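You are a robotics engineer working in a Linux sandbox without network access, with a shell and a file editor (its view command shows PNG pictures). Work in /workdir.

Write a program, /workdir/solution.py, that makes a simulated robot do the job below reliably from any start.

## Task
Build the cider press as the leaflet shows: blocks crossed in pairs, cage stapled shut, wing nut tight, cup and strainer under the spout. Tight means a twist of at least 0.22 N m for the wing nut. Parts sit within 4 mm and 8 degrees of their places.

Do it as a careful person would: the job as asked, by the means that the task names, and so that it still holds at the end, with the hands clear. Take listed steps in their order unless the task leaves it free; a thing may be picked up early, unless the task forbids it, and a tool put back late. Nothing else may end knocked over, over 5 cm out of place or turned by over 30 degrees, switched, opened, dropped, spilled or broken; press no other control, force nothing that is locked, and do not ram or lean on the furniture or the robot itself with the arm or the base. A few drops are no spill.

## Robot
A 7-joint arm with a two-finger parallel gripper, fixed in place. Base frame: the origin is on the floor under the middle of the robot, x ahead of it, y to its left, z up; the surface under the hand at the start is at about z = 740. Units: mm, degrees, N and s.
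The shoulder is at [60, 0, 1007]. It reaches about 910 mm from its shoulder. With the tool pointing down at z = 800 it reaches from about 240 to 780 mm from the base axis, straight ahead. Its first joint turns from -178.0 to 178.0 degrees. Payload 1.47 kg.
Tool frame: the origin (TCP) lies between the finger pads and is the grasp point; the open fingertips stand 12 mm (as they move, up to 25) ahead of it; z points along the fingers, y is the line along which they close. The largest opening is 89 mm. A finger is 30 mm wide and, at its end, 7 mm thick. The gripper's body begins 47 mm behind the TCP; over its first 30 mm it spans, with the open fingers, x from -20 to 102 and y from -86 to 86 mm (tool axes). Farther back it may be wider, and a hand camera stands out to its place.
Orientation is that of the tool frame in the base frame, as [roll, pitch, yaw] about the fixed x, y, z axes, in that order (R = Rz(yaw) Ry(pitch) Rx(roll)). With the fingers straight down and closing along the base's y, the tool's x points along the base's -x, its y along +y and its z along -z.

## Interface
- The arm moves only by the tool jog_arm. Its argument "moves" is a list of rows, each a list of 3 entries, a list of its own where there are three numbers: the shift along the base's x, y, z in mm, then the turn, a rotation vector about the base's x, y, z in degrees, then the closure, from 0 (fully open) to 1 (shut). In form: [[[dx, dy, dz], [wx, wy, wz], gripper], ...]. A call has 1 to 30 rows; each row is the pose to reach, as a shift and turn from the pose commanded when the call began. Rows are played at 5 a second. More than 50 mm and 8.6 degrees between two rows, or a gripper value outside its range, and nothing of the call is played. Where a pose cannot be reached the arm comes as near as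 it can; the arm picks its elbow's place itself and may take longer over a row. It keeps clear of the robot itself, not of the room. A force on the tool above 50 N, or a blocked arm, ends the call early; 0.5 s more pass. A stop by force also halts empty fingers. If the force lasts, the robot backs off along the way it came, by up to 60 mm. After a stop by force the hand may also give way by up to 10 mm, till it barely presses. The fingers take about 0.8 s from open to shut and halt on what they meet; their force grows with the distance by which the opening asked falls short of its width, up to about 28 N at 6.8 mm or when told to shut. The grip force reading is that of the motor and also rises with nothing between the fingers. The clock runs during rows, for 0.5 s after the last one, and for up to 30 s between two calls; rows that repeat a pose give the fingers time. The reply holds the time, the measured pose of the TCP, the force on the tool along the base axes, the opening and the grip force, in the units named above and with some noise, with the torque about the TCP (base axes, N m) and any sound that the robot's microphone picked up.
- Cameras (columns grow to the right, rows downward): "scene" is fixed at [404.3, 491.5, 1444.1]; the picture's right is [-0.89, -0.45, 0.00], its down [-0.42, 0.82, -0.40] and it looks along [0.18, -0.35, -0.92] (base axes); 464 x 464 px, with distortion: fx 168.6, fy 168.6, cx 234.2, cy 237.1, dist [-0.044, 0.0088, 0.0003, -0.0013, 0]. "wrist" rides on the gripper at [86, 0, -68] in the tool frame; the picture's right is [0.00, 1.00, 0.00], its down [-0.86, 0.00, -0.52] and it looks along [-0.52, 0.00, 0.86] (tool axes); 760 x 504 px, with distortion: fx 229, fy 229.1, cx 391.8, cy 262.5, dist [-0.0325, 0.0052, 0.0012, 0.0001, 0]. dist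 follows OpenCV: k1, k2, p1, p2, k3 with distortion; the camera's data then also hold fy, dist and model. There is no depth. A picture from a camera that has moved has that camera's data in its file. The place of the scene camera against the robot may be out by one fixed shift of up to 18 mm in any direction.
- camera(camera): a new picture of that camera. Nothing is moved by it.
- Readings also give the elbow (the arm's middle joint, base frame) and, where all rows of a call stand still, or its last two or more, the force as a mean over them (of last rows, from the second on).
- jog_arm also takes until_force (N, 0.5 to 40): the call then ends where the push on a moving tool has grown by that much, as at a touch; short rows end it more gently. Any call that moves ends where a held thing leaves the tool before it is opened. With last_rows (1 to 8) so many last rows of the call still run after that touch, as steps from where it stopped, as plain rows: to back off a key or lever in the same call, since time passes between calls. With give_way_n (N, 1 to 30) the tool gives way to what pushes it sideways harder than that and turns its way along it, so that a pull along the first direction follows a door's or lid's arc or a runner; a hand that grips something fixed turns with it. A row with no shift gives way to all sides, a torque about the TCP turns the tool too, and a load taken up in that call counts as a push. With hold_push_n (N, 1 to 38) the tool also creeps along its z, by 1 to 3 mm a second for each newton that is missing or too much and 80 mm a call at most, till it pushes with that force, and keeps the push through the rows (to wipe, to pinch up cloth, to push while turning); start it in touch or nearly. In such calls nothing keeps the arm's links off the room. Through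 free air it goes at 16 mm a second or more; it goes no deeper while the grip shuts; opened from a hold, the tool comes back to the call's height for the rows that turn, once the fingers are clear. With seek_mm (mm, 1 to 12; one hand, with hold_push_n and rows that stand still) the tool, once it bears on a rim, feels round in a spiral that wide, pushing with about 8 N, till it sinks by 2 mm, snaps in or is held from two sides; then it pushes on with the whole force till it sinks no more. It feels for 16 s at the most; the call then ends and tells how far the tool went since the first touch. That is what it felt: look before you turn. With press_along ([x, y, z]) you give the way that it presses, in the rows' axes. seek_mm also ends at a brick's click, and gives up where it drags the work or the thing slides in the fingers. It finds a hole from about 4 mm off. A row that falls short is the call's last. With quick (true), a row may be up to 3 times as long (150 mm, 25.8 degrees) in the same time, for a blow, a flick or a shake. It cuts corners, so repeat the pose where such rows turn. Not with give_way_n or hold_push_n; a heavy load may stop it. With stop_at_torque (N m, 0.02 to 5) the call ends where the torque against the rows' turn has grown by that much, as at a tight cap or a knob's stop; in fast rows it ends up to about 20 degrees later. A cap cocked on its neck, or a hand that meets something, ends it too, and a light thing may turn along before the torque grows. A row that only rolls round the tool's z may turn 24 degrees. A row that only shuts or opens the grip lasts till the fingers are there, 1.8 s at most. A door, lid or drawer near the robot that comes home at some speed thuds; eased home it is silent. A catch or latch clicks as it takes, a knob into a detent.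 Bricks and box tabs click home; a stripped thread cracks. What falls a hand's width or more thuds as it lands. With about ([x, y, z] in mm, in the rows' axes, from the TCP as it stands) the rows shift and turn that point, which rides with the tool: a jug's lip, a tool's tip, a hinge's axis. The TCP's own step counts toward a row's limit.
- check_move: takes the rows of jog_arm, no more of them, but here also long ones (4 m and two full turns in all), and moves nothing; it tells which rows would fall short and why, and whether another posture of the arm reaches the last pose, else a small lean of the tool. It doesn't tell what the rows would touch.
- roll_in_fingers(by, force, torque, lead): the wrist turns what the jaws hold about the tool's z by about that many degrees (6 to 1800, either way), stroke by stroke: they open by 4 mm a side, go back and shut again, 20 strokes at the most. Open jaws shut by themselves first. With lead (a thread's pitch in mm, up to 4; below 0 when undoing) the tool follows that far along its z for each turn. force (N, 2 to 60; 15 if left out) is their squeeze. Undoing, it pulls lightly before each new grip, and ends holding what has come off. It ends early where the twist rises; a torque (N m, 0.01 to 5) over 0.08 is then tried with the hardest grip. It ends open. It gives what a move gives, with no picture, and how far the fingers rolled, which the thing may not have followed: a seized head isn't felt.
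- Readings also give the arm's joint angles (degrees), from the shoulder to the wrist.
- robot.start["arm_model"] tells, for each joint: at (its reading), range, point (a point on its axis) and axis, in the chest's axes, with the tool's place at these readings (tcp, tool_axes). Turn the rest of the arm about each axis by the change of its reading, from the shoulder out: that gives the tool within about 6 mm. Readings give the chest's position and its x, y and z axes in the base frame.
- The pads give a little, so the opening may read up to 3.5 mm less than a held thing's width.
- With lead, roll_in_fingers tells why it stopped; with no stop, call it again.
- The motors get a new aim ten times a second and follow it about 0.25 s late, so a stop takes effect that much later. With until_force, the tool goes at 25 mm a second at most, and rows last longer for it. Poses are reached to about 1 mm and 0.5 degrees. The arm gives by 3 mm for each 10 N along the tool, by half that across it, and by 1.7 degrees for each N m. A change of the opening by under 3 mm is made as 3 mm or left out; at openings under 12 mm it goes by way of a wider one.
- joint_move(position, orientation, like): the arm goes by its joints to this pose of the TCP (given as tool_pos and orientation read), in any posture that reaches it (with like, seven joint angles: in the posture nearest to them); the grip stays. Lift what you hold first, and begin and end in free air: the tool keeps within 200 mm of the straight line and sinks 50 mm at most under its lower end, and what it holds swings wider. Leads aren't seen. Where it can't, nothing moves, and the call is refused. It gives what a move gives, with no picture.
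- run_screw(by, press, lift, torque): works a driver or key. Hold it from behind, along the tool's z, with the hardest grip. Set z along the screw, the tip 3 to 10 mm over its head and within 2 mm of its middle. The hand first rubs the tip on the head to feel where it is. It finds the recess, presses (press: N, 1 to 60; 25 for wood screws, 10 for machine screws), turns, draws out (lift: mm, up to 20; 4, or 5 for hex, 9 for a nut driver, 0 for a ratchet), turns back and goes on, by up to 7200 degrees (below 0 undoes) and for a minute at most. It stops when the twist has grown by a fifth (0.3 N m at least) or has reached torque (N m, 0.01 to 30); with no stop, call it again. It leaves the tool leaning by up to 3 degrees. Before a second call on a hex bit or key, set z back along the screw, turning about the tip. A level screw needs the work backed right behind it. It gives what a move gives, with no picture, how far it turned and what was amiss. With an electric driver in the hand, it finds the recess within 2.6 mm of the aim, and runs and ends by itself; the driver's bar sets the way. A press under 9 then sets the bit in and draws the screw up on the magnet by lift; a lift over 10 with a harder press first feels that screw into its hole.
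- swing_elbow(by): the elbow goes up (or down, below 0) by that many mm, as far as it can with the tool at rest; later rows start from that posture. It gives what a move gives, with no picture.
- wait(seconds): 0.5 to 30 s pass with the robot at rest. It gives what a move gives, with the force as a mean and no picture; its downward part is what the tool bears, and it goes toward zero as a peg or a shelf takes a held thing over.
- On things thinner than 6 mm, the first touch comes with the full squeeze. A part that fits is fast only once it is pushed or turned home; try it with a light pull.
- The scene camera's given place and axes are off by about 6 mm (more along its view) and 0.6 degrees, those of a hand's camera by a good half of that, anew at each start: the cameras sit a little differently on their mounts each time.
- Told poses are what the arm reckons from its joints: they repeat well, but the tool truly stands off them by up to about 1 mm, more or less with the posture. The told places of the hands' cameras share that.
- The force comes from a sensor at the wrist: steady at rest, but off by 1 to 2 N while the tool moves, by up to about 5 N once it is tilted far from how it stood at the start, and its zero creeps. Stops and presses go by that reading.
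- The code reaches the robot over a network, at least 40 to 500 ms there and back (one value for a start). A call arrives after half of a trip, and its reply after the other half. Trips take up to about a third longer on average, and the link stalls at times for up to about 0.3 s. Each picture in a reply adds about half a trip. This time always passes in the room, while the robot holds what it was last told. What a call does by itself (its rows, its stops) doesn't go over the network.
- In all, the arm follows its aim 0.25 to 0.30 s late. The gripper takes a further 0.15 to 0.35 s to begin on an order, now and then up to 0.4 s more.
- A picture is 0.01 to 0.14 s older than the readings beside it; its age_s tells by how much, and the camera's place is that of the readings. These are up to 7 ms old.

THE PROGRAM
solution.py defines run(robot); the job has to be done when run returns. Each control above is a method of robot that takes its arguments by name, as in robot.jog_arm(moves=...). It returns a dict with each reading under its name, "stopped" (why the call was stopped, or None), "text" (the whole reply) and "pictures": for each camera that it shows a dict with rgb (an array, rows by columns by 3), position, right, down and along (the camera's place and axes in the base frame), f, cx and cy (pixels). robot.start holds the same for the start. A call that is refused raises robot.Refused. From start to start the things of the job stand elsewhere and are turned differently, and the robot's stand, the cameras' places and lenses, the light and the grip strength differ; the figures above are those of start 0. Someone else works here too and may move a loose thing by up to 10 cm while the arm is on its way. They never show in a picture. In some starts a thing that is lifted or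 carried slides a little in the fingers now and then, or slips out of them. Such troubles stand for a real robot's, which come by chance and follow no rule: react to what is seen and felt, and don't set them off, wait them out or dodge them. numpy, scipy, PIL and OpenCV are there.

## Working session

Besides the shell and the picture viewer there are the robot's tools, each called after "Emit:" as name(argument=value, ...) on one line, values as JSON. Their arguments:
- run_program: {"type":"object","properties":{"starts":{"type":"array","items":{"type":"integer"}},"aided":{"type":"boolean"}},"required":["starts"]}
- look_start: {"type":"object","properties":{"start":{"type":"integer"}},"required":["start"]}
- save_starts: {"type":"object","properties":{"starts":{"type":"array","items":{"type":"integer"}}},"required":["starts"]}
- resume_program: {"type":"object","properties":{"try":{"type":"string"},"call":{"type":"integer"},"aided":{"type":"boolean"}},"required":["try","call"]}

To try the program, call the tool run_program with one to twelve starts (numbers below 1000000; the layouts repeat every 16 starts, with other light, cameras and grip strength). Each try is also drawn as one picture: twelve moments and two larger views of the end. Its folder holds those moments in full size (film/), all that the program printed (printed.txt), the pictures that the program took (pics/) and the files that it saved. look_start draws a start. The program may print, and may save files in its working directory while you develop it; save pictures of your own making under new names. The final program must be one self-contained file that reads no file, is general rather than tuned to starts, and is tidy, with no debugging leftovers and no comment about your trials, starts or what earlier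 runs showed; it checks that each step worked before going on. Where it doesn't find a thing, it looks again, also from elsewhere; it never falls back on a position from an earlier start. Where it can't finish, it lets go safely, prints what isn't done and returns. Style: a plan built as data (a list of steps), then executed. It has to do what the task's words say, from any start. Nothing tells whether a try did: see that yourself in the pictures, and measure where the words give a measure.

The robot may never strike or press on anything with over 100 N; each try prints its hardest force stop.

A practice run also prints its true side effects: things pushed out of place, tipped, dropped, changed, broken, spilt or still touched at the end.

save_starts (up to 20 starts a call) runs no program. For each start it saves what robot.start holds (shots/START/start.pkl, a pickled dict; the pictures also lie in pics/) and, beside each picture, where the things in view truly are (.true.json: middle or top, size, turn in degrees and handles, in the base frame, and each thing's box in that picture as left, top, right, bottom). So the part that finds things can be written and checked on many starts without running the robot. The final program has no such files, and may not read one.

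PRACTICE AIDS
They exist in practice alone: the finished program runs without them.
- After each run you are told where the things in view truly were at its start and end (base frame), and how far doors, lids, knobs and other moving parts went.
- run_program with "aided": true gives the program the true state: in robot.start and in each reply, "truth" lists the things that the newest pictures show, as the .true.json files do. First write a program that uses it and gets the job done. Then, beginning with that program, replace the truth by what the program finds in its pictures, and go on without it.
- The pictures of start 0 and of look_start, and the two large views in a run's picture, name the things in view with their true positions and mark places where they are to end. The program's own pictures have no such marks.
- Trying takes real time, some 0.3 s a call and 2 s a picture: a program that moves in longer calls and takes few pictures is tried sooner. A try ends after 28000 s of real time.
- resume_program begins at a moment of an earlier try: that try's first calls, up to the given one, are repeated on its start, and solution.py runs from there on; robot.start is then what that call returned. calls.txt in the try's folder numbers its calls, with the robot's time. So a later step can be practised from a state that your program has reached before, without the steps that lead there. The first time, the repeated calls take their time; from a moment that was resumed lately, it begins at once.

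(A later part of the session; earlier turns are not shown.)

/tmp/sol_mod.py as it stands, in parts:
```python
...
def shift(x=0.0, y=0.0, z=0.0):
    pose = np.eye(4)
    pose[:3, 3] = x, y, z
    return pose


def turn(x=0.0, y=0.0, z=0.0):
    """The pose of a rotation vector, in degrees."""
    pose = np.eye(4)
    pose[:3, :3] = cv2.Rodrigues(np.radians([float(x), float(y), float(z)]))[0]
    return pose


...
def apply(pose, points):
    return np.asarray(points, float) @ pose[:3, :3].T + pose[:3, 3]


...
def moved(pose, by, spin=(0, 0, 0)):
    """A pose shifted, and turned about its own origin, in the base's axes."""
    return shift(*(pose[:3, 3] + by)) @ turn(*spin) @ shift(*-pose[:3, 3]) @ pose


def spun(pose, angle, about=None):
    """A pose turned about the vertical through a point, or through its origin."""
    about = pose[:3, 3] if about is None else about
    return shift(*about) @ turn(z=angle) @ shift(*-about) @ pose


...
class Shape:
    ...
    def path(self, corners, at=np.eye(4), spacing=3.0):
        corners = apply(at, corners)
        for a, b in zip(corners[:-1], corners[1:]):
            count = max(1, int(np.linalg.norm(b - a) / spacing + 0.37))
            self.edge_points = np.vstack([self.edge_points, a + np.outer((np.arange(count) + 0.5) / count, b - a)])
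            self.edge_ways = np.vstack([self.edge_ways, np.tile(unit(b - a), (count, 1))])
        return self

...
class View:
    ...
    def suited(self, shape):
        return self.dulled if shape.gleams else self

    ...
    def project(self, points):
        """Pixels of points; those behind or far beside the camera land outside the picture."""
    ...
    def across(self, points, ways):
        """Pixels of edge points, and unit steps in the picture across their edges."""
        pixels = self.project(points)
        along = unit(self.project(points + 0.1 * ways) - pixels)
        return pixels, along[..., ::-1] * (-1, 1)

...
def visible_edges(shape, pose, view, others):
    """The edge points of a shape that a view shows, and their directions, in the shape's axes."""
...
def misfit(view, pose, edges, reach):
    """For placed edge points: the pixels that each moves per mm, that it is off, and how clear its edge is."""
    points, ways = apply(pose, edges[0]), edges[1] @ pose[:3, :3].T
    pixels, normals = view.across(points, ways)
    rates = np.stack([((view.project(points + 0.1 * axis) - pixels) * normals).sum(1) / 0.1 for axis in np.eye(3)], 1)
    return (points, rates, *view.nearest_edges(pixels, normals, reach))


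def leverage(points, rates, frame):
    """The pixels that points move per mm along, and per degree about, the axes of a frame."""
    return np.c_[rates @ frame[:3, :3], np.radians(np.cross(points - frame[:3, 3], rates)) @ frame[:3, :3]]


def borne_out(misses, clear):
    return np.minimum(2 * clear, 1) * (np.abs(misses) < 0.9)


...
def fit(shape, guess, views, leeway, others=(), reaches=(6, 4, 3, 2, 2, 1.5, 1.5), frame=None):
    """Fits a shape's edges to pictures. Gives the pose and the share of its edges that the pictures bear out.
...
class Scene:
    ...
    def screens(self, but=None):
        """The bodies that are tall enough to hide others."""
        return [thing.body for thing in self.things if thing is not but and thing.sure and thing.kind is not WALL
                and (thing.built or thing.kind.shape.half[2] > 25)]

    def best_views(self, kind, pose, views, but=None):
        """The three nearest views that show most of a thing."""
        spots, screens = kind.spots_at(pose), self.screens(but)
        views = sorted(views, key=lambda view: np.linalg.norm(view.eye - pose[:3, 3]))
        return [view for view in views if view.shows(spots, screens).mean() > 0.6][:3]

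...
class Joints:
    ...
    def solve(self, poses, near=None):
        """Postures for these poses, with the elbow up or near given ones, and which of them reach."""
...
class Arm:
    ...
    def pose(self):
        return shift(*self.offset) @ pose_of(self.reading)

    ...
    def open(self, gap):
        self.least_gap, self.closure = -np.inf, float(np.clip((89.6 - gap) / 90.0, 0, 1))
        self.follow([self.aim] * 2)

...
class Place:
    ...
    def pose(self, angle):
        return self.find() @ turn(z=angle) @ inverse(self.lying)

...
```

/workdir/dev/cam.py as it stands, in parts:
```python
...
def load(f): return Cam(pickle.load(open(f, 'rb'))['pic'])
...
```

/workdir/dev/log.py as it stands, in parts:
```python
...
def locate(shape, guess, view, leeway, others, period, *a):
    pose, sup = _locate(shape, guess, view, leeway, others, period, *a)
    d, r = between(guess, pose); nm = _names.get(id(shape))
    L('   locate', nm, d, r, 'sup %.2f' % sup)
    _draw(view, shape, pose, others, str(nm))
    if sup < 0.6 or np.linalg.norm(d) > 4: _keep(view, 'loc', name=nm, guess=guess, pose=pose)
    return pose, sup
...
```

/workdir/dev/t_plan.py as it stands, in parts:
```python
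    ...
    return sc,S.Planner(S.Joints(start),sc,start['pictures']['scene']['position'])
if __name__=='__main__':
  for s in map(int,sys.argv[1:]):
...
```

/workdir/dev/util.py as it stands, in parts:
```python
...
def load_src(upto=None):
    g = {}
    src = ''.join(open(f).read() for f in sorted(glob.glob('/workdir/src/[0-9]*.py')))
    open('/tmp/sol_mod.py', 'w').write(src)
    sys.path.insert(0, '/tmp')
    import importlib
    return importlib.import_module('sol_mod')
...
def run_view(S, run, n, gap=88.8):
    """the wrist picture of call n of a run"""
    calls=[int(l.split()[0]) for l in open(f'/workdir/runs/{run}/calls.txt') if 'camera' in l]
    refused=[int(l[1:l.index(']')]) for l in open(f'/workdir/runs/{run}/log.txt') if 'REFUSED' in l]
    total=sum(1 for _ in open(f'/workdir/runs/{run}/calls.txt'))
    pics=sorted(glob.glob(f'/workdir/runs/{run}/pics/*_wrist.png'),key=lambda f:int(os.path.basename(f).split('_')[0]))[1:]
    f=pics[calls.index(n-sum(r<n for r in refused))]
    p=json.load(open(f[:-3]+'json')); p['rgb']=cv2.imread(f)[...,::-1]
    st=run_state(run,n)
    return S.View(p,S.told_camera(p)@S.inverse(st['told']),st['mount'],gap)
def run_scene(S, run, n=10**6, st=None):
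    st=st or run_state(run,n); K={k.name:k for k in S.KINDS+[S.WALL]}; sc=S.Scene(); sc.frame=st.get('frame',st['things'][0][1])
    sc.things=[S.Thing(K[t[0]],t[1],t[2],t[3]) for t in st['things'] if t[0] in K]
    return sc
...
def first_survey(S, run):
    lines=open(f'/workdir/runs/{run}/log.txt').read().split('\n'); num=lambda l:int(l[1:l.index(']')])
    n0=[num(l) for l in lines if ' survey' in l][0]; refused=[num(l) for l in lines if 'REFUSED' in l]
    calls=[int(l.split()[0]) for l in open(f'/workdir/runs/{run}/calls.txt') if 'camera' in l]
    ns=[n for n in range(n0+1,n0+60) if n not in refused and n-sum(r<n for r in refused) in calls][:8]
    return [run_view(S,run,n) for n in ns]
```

```bash
cd /workdir && grep -h "^.*press \[" runs/016_start*/log.txt; cat > /tmp/t.py <<'E'
import sys; sys.path.insert(0,'/workdir/dev')
from util import *
S=load_src(); np.set_printoptions(precision=1,suppress=True,linewidth=190)
for run in ('016_start22','016_start13','016_start17'):
    views=first_survey(S,run); sc=run_scene(S,run,0); print(run,views[0].focus,views[0].centre,views[0].warp*100)
    for v in views:
        out=[]
        for t in sc.things:
            if t.kind in (S.WALL,S.LEAFLET) or not sc.best_views(t.kind,t.pose,[v],t): continue
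            p,sup=S.fit(t.kind.shape,t.pose,[v],(5,5,0.01,0.01,0.01,3),sc.screens(t))
            a,b=v.project(np.array([t.middle,S.apply(p,t.kind.shape.middle)])); out.append('%s%s'%(a.astype(int),b-a))
        print('  ',*out[:9])
E
python3 /tmp/t.py
```

```text
[28] press [411.1 140.4 739.6] -90.10 mount [ 0.8 -1.2 -5.7] [ 0. -0.  0.] offset [1.8 0.9 0.8] missing []
[33] press [472.3 318.  739.3] -45.05 mount [-2.6 -2.7 -1. ] [ 0.4 -0.2 -0.3] offset [-1.3  1.1  0.1] missing []
[60] press [407.5  41.5 739.9] -90.49 mount [-0.9  1.  -4.1] [ 0.  -0.7  0.2] offset [-0.3  0.8  0.5] missing ['block']
[28] press [411.  -60.1 739.9] -90.16 mount [1.1 0.5 3.9] [-0.1 -0.3  0.3] offset [1.9 0.2 0.7] missing []
[28] press [411.1 -59.7 739.8] -89.96 mount [ 2.6 -4.8 -0.2] [ 0.2 -0.   0.4] offset [1.2 0.1 0.2] missing []
[28] press [459.3  90.6 739.3] -90.17 mount [-1.6 -1.8  7. ] [ 0.1 -0.1  0.4] offset [0.1 1.4 0.3] missing []
[28] press [410.7  40.2 739.3] -90.31 mount [0.5 1.2 5.1] [-0.2 -0.2  0. ] offset [-0.7  1.5  0.5] missing []
[28] press [ 460.8 -210.1  739.6] -90.08 mount [ 0.6 -0.4  0.3] [ 0.2 -0.  -0.1] offset [ 1.1 -0.   0.5] missing []
[60] press [ 460.2 -108.3  739.3] -89.26 mount [-2.2  1.7  7.7] [ 0.   0.4 -0.3] offset [-0.2  2.   0.5] missing ['staple rest', 'wing nut']
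[28] press [410.9  40.6 740. ] -90.18 mount [-0.4  1.2  1.3] [0.2 0.3 0.1] offset [1.3 1.  0.7] missing []
[28] press [458.7 -60.6 739.6] -89.88 mount [-4.6 -3.1 -1.1] [0.2 0.3 0.1] offset [-0.8  0.   0.9] missing []
[28] press [509.9  -8.5 739.8] -90.25 mount [ 0.1  1.5 -4.3] [ 0.  -0.4  0.2] offset [ 0.2  1.  -0.1] missing []
016_start22 [229.  229.1] [391.3 262. ] [-3.2  0.5  0.1  0.   0. ]
   [270 254][1.2 0.1] [119 391][6. 1.] [342 212][0.5 1. ] [351 347][0.3 0.4] [ 72 437][7.3 0.3] [391 320][0.7 0.1] [417 171][-0.1  0.4] [384 256][0.6 0.1] [461 149][-0.3  1.4]
   [338 337][1.  0.7] [439 237][ 1.1 -0.8] [223 279][2.4 2.4] [509 234][ 0.3 -0.5] [453 355][ 0.7 -0.5] [188 343][2.4 0.3] [133 398][5.7 0.8] [ 48 388][6.4 0.4] [139 292][4.  2.1]
   [490 349][ 0.9 -0.4] [586 303][ 3.4 -1.2] [384 233][0.1 1.5] [339 374][1.1 1.1] [159 305][1.6 0.9] [302 267][ 1.  -0.2] [219 288][3.4 1.3] [150 365][3.5 0.8] [145 234][3.3 1.3]
   [547 275][ 0.3 -0.3] [424 370][0.2 0.2] [335 332][0.7 0.4] [300 219][ 0.1 -0.2] [257 312][1.5 1. ] [449 260][ 0.9 -1.6] [365 235][1.  0.9] [257 266][1.3 0.8] [327 148][0.8 0.4]
   [652 385][ 3.3 -0.5] [442 332][ 0.5 -0.3] [472 216][ 1.1 -1.9] [383 274][ 0.4 -0.1] [571 324][ 3.2 -1.8] [517 263][ 1.5 -0.2] [409 235][ 0.7 -0.1] [529 171][ 1.5 -1.5] [624 277][ 2.5 -0.9]
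   [620 352][ 3.3 -1.5] [629 373][2.8 0.5] [660 219][ 1.3 -1.9] [488 255][-0.2 -1. ] [430 178][-0.5 -0.4] [355 110][-1.   0.3] [582 159][ 2.2 -3.2] [524  78][-0.3 -0.3] [382  47][-0.9  0.4]
   [509 177][-0.4 -1.1] [627 144][ 3.5 -3.1] [339 230][0.1 1.5] [242 241][1.9 2.1] [125 152][1.4 2.2] [663 187][ 2.6 -2.5] [535 264][ 1.6 -1.6] [175 261][2.7 1.5] [284  97][-0.2  0.1]
   [207 217][2.1 2. ] [268  56][0.1 0.6] [114 225][4.4 1.7] [156 386][3.5 0.9] [367 196][-0.5  0.2] [151 296][2.9 0.5] [152 351][ 5. -0.] [ 98 367][-3.5 -1.9] [ 82 273][-0.6 -0.8]
016_start13 [229.  229.1] [391.3 262. ] [-3.2  0.5  0.1  0.   0. ]
   [247 325][-3.3 -2.1] [276 244][-1.1 -0.2] [355 278][-0.8 -0.1] [321 386][-0.8 -0.7] [397 367][-0.5 -0.3] [424 273][-0.4 -0.2] [402 210][-0.1 -1.1] [397 304][-0.7  0.1] [301 204][-0.7 -1.1]
   [376 281][-1.1 -1.7] [198 347][-2.5 -0.6] [436 223][-1.2  1.1] [484 291][-1.1  1.1] [402 370][-0.2  0.4] [126 394][-1.6  0.1] [ 29 442][1.8 3. ] [473 388][-0.8  0.7] [544 320][-1.4  0.8]
   [386 380][-1.2 -0.3] [513 308][-0.7 -0.5] [317 274][-0.8  0.1] [583 285][-2.8  1.7] [585 365][-2.3  1.8] [131 345][-3.  -0.6] [208 275][-2.8 -2.6] [143 415][-4.1 -0.9] [205 331][-3.7 -1.1]
   [467 272][-1.3  1.2] [347 386][-1.5 -0.9] [371 303][-1.5 -0.4] [664 404][-5.1  0.8] [240 232][-0.5 -0.1] [354 212][-0.5 -1.8] [212 302][-1.7 -1.4] [320 260][-1.7 -1.2] [246 138][-1.  -1.6]
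   [591 343][-2.6  2. ] [420 381][-0.6  0.1] [383 286][-0.5  0.5] [407 193][-0.1  2. ] [518 235][-0.2  0.1] [343 239][ 0.3 -0.2] [464 259][-1. -0.] [463 114][-0.5  1.2]
   [566 304][-1.4  1.8] [615 336][-1.6  1.4] [599 177][-2.1  1.6] [407 240][0.4 0. ] [478 165][-0.   0.5] [355 130][0.8 0.1] [633 360][-4.   1.2] [525  38][1.7 0.4] [296  70][ 1.8 -0.6]
   [385 219][-0.2 -0.2] [534 150][0.3 0.2] [298 104][0.3 0.1] [291 285][-2.1 -1.3] [253 201][-2.2 -1.5] [193 270][-2.8 -1.2] [620 129][-3.   3.5] [594 226][-1.9  2.5] [483 253][0. 2.]
   [220 315][-3.1 -1.3] [245 160][-2.5 -3.2] [157 298][-2.8 -1.1] [272  54][ 0.2 -0.1] [373 114][ 0.4 -0.1] [331 240][ 0.1 -0.7] [154 355][-5.  -0.7] [197 377][0.1 0.9] [130 404][-4.8  0.2]
016_start17 [229.  229.1] [391.3 262. ] [-3.2  0.5  0.1  0.   0. ]
   [340 328][-0.1  0.1] [165 377][-0.4  0.2] [298 201][-0.1  0. ] [329 151][0.  0.1] [339 421][-0.3  0.3] [ 59 484][-0.8  0.5] [ 88 426][-0.5  0.4] [359 259][-0.1  0.2] [434 210][ 0.2 -0.2]
   [325 385][-0.2  0.2] [460 332][-0.  0.] [272 287][-0.   0.1] [480 200][0. 0.] [529 173][ 0. -0.] [400 411][-0.1  0. ] [100 324][-0.1  0.1] [213 363][-0.   0.2] [137 428][-0.   0.4]
   [451 382][-0.  -0.1] [424 262][-0.1 -0.2] [326 415][0. 0.] [146 322][-0.2  0. ] [628 288][-0.2 -0. ] [676 289][-0.3 -0.1] [459 429][-0.1 -0.2] [145 401][-0.2  0.1] [229 199][-0. -0.]
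   [564 317][-0.1 -0.1] [389 399][ 0. -0.] [321 358][-0.1  0. ] [274 225][0.1 0. ] [702 431][-0.5 -0.4] [740 454][-0.3 -0.5] [227 296][0.1 0.1] [418 160][-0.  0.] [443 288][ 0. -0.]
   [645 427][-0.3 -0.2] [451 415][-0.  -0.1] [415 347][-0. -0.] [445 208][0.  0.1] [363 245][-0.  -0.1] [597 226][0.  0.1] [381 293][-0.1 -0. ] [553 345][-0.2 -0. ] [485 259][-0.   0.1]
   [583 347][ 0.2 -0.4] [638 265][-0.1 -0.2] [440 268][ 0.  -0.1] [398 200][0.1 0.1] [637 386][-0.4 -0.4] [641 406][ 0.  -0.6] [322  70][ 0.  -0.1] [353 137][0.1 0.1] [555 187][-0.1 -0.1]
   [458 220][-0.2 -0.3] [563 248][ 0.1 -0. ] [433  84][0. 0.] [327 276][0.  0.1] [249 273][-0.1  0.2] [113 180][-0.1  0. ] [678 134][0. 0.] [737 137][ 0.2 -0.1] [458 286][0.1 0. ]
   [231 272][-0.2 -0.1] [353 169][ 0.2 -0. ] [157 213][ 0. -0.] [168 401][-0.1  0.2] [346 275][-0.   0.1] [ 81 314][-0.1  0.2] [180 304][0.2 0.1] [173 371][-0.1  0.2] [ 89 264][-0.1  0.1]
```

```bash
cd /workdir && python3 - <<'E'
import pickle,glob,json
for s in range(16):
    p=pickle.load(open(f'shots/{s}/start.pkl','rb'))['pictures']['wrist']; print(s,p['f'],p.get('fy'),p['cx'],p['cy'],p.get('dist'),p['rgb'].shape)
for r in sorted(glob.glob('runs/016_*')):
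    v=pickle.load(open(sorted(glob.glob(r+'/k*.pkl'))[0],'rb'))['view']; j=json.load(open(sorted(glob.glob(r+'/pics/*wrist.json'))[3])); print(r,v['focus'],v['centre'],v['warp'],j['f'],j['cx'])
E
```

```text
0 229.0 229.1 391.8 262.5 [-0.0325  0.0052  0.0012  0.0001  0.    ] (504, 760, 3)
1 229.0 229.1 391.8 262.5 [-0.0325  0.0052  0.0012  0.0001  0.    ] (504, 760, 3)
2 229.0 229.1 391.8 262.5 [-0.0325  0.0052  0.0012  0.0001  0.    ] (504, 760, 3)
3 229.0 229.1 391.8 262.5 [-0.0325  0.0052  0.0012  0.0001  0.    ] (504, 760, 3)
4 229.0 229.1 391.8 262.5 [-0.0325  0.0052  0.0012  0.0001  0.    ] (504, 760, 3)
5 229.0 229.1 391.8 262.5 [-0.0325  0.0052  0.0012  0.0001  0.    ] (504, 760, 3)
6 229.0 229.1 391.8 262.5 [-0.0325  0.0052  0.0012  0.0001  0.    ] (504, 760, 3)
7 229.0 229.1 391.8 262.5 [-0.0325  0.0052  0.0012  0.0001  0.    ] (504, 760, 3)
8 229.0 229.1 391.8 262.5 [-0.0325  0.0052  0.0012  0.0001  0.    ] (504, 760, 3)
9 229.0 229.1 391.8 262.5 [-0.0325  0.0052  0.0012  0.0001  0.    ] (504, 760, 3)
10 229.0 229.1 391.8 262.5 [-0.0325  0.0052  0.0012  0.0001  0.    ] (504, 760, 3)
11 229.0 229.1 391.8 262.5 [-0.0325  0.0052  0.0012  0.0001  0.    ] (504, 760, 3)
12 229.0 229.1 391.8 262.5 [-0.0325  0.0052  0.0012  0.0001  0.    ] (504, 760, 3)
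13 229.0 229.1 391.8 262.5 [-0.0325  0.0052  0.0012  0.0001  0.    ] (504, 760, 3)
14 229.0 229.1 391.8 262.5 [-0.0325  0.0052  0.0012  0.0001  0.    ] (504, 760, 3)
15 229.0 229.1 391.8 262.5 [-0.0325  0.0052  0.0012  0.0001  0.    ] (504, 760, 3)
runs/016_start10 [229.  229.1] [391.3 262. ] [-0.0325  0.0052  0.0012  0.0001  0.    ] 229.0 391.8
runs/016_start12 [229.  229.1] [391.3 262. ] [-0.0325  0.0052  0.0012  0.0001  0.    ] 229.0 391.8
runs/016_start13 [229.  229.1] [391.3 262. ] [-0.0325  0.0052  0.0012  0.0001  0.    ] 229.0 391.8
runs/016_start14 [229.  229.1] [391.3 262. ] [-0.0325  0.0052  0.0012  0.0001  0.    ] 229.0 391.8
runs/016_start17 [229.  229.1] [391.3 262. ] [-0.0325  0.0052  0.0012  0.0001  0.    ] 229.0 391.8
runs/016_start18 [229.  229.1] [391.3 262. ] [-0.0325  0.0052  0.0012  0.0001  0.    ] 229.0 391.8
runs/016_start19 [229.  229.1] [391.3 262. ] [-0.0325  0.0052  0.0012  0.0001  0.    ] 229.0 391.8
runs/016_start21 [229.  229.1] [391.3 262. ] [-0.0325  0.0052  0.0012  0.0001  0.    ] 229.0 391.8
runs/016_start22 [229.  229.1] [391.3 262. ] [-0.0325  0.0052  0.0012  0.0001  0.    ] 229.0 391.8
runs/016_start23 [229.  229.1] [391.3 262. ] [-0.0325  0.0052  0.0012  0.0001  0.    ] 229.0 391.8
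runs/016_start24 [229.  229.1] [391.3 262. ] [-0.0325  0.0052  0.0012  0.0001  0.    ] 229.0 391.8
runs/016_start25 [229.  229.1] [391.3 262. ] [-0.0325  0.0052  0.0012  0.0001  0.    ] 229.0 391.8
```

```bash
cd /workdir && cat > dev/t_ba.py <<'E'
import sys; sys.path.insert(0,'/workdir/dev')
from util import *
S=load_src(); np.set_printoptions(precision=2,suppress=True,linewidth=190)
def early_views(run):
    lines=open(f'/workdir/runs/{run}/log.txt').read().split('\n'); num=lambda l:int(l[1:l.index(']')])
    n0=[num(l) for l in lines if ' survey' in l][0]; refused=[num(l) for l in lines if 'REFUSED' in l]
    calls=[int(l.split()[0]) for l in open(f'/workdir/runs/{run}/calls.txt') if 'camera' in l]
    return [run_view(S,run,n) for n in range(1,n0+1) if n not in refused and n-sum(r<n for r in refused) in calls]
def ba(views,sc,lens):
    things=[t for t in sc.things if t.kind not in (S.WALL,S.LEAFLET)]; N=10+4*len(things)
    leeway=np.array([5,5,8,1,1,1]+([0.02,8,8,0.01] if lens else [1e-6]*4)+[10,10,0.3,5]*len(things)); strayed=np.zeros(N)
    for count,reach in enumerate((8,6,5,4,4,3,3,2,2,2,1.5,1.5,1.5)):
        if count%3==0: seen={(i,j):S.visible_edges(t.kind.shape,t.pose,v,sc.screens(t)) for i,v in enumerate(views) for j,t in enumerate(things) if np.linalg.norm(v.eye-t.middle)<650}
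        H=np.diag(1/leeway**2); g=-strayed/leeway**2; good=[]
        for (i,j),e in seen.items():
            if len(e[0])<8: continue
            v,t=views[i],things[j]; pts,rates,m,c=S.misfit(v.suited(t.kind.shape),t.pose,e,reach)
            px,nr=v.across(pts,e[1]@t.pose[:3,:3].T); d=px-v.centre; r2=((d/v.focus)**2).sum(1)
            rows=np.c_[-S.leverage(pts,rates,v.camera),(d*nr).sum(1),nr,(d*nr).sum(1)*r2,S.leverage(pts,rates,S.shift(*t.middle))[:,[0,1,2,5]]]
            idx=np.r_[0:10,10+4*j:14+4*j]; w=0.5*c/(1+(m/(0.3*reach))**2)
            H[np.ix_(idx,idx)]+=rows.T*w@rows; g[idx]+=rows.T*w@m; good.append(S.borne_out(m,c))
        st=np.linalg.solve(H,g); strayed+=st
        for v in views:
            v.mount=v.mount@S.shift(*st[:3])@S.turn(*st[3:6]); v.focus=v.focus*(1+st[6]); v.centre=v.centre+st[7:9]; v.warp=v.warp+[st[9],0,0,0,0]; vars(v).pop('dulled',None)
        for j,t in enumerate(things): q=st[10+4*j:14+4*j]; t.pose=S.moved(S.spun(t.pose,q[3],t.middle),q[:3])
    return strayed,np.concatenate(good).mean()
if __name__=='__main__':
  for run in sys.argv[1:]:
    for lens in (0,1):
        views=early_views(run)+first_survey(S,run); sc=run_scene(S,run,0)
        st,sup=ba(views,sc,lens); print(run,len(views),'sup %.2f'%sup,'mount',st[:6],'f%% %.2f'%(100*st[6]),'c',st[7:9],'k1 %.4f'%st[9],'press',st[10:14],flush=True)
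E
export OMP_NUM_THREADS=1 OPENBLAS_NUM_THREADS=1
(python3 dev/t_ba.py 016_start{22,17,18,19,21,23} > /tmp/o1.txt 2>&1 & sleep 1; python3 dev/t_ba.py 016_start{24,25,10,12,13,14} > /tmp/o2.txt 2>&1; wait); cat /tmp/o1.txt /tmp/o2.txt
```

```text
016_start22 14 sup 0.80 mount [ 2.68  0.71 -0.21  0.1  -0.54  0.44] f% 0.00 c [-0. -0.] k1 -0.0000 press [-0.48 -0.08 -0.18 -0.58]
016_start22 14 sup 0.80 mount [ 1.56  0.48 -0.16  0.11 -0.58  0.45] f% 0.02 c [-0.93 -0.15] k1 -0.0002 press [-0.45 -0.04 -0.22 -0.61]
016_start17 14 sup 0.87 mount [-0.09 -0.11  0.04 -0.02  0.01  0.  ] f% 0.00 c [-0. -0.] k1 0.0000 press [ 0.08  0.09 -0.05 -0.01]
016_start17 14 sup 0.88 mount [-0.18 -0.08 -0.25 -0.02  0.01  0.01] f% 0.06 c [-0.07  0.02] k1 0.0003 press [ 0.08  0.1  -0.04 -0.02]
016_start18 14 sup 0.84 mount [ 0.04  0.05  0.23  0.03  0.01 -0.05] f% -0.00 c [0. 0.] k1 -0.0000 press [ 0.04  0.07 -0.02  0.06]
016_start18 14 sup 0.84 mount [ 0.07  0.05  0.3   0.03  0.01 -0.05] f% -0.02 c [ 0.03 -0.  ] k1 -0.0001 press [ 0.04  0.07 -0.03  0.06]
016_start19 14 sup 0.85 mount [-0.2  -0.1  -0.55 -0.03  0.09 -0.16] f% -0.00 c [-0.  0.] k1 -0.0000 press [ 0.05 -0.04 -0.34  0.17]
016_start19 14 sup 0.85 mount [-0.26  0.07  0.91 -0.02  0.1  -0.16] f% -0.38 c [-0.   0.1] k1 -0.0006 press [ 0.06 -0.02 -0.35  0.18]
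016_start21 14 sup 0.76 mount [-0.03  0.14 -0.27  0.01  0.04 -0.11] f% 0.00 c [-0.  0.] k1 0.0000 press [ 0.19  0.06 -0.03  0.13]
016_start21 14 sup 0.77 mount [-0.47  0.47 -0.87 -0.02  0.01 -0.11] f% 0.13 c [-0.41  0.31] k1 0.0002 press [0.2  0.08 0.05 0.12]
016_start23 14 sup 0.84 mount [-0.22  0.27 -0.16  0.04  0.07 -0.14] f% 0.00 c [0. 0.] k1 -0.0000 press [ 0.11 -0.07  0.09  0.17]
016_start23 14 sup 0.85 mount [-0.2   0.48 -0.55  0.01  0.07 -0.14] f% 0.11 c [-0.01  0.23] k1 -0.0002 press [ 0.1  -0.06  0.13  0.17]
016_start24 14 sup 0.86 mount [ 0.79  0.   -0.37 -0.02 -0.16  0.13] f% -0.00 c [-0.  0.] k1 -0.0000 press [-0.08  0.01  0.02 -0.18]
016_start24 14 sup 0.86 mount [ 0.32  0.08 -0.32 -0.02 -0.18  0.14] f% -0.01 c [-0.4   0.06] k1 -0.0001 press [-0.08  0.03  0.04 -0.18]
016_start25 14 sup 0.88 mount [-0.5  -0.03 -0.15 -0.01  0.14 -0.23] f% 0.00 c [0. 0.] k1 0.0000 press [ 0.2  -0.09  0.03  0.27]
016_start25 14 sup 0.88 mount [ 0.    0.27 -0.57 -0.03  0.15 -0.23] f% 0.09 c [0.4  0.28] k1 0.0000 press [ 0.2  -0.12  0.1   0.27]
016_start10 14 sup 0.83 mount [ 0.11  0.17  0.16  0.04  0.01 -0.08] f% 0.00 c [-0.  0.] k1 -0.0000 press [ 0.01  0.03 -0.15  0.13]
016_start10 14 sup 0.83 mount [ 0.02  0.23  0.05  0.02  0.01 -0.08] f% 0.04 c [-0.07  0.11] k1 -0.0002 press [ 0.02  0.03 -0.14  0.14]
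016_start12 13 sup 0.78 mount [ 0.64  0.12  0.17  0.03 -0.09  0.01] f% -0.00 c [-0.  0.] k1 0.0000 press [-0.01  0.06 -0.23 -0.02]
016_start12 13 sup 0.78 mount [ 0.49 -0.07  1.05  0.06 -0.09  0.01] f% -0.24 c [-0.12 -0.23] k1 0.0001 press [-0.01  0.08 -0.3  -0.01]
016_start13 14 sup 0.83 mount [-1.95 -0.26  0.54 -0.    0.46 -0.45] f% -0.00 c [0. 0.] k1 0.0000 press [ 0.52 -0.07 -0.1   0.64]
016_start13 14 sup 0.83 mount [-1.22 -0.02  0.   -0.01  0.51 -0.47] f% 0.07 c [0.71 0.17] k1 0.0009 press [ 0.5  -0.1  -0.04  0.64]
016_start14 14 sup 0.84 mount [ 0.04  0.07 -0.16 -0.    0.03 -0.16] f% 0.00 c [ 0. -0.] k1 -0.0000 press [ 0.15 -0.09  0.    0.18]
016_start14 14 sup 0.84 mount [ 0.05  0.07 -0.4  -0.01  0.03 -0.16] f% 0.08 c [0.01 0.05] k1 -0.0001 press [ 0.15 -0.09  0.01  0.18]
```

```bash
cd /workdir && ls && ls src dev && wc -l src/*.py
```

```text
__pycache__
dev
pics
runs
shots
solution.py
src
src_009
src_014
src_016
start0
view
dev:
ba.py
base.py
build.sh
cal0.npy
cam.py
cases014.pkl
crop.py
crops.py
dims.py
exp_drop.py
exp_hop.py
exp_refuse.py
held014.pkl
held_cache.py
kin.py
leaf.py
log.py
mont.py
par.sh
pics.py
pmodels.py
staple_cases.py
sub.py
t_12.py
t_12b.py
t_22.py
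t_a.py
t_b.py
t_ba.py
t_drag.py
t_end.py
t_fall.py
t_held.py
t_leaf.py
t_leaf2.py
t_leaf3.py
t_nut.py
t_plan.py
t_press.py
t_scene.py
t_stance.py
t_sup.py
t_survey.py
t_survey2.py
t_wall.py
util.py
v_drops.py
v_nut.py
x_survey.py

src:
10_geometry.py
20_hand.py
25_parts.py
30_vision.py
35_scene.py
40_arm.py
50_plan.py
55_steps.py
60_build.py
   222 src/10_geometry.py
    87 src/20_hand.py
   272 src/25_parts.py
   336 src/30_vision.py
   112 src/35_scene.py
   200 src/40_arm.py
   352 src/50_plan.py
    37 src/55_steps.py
   475 src/60_build.py
  2093 total
```

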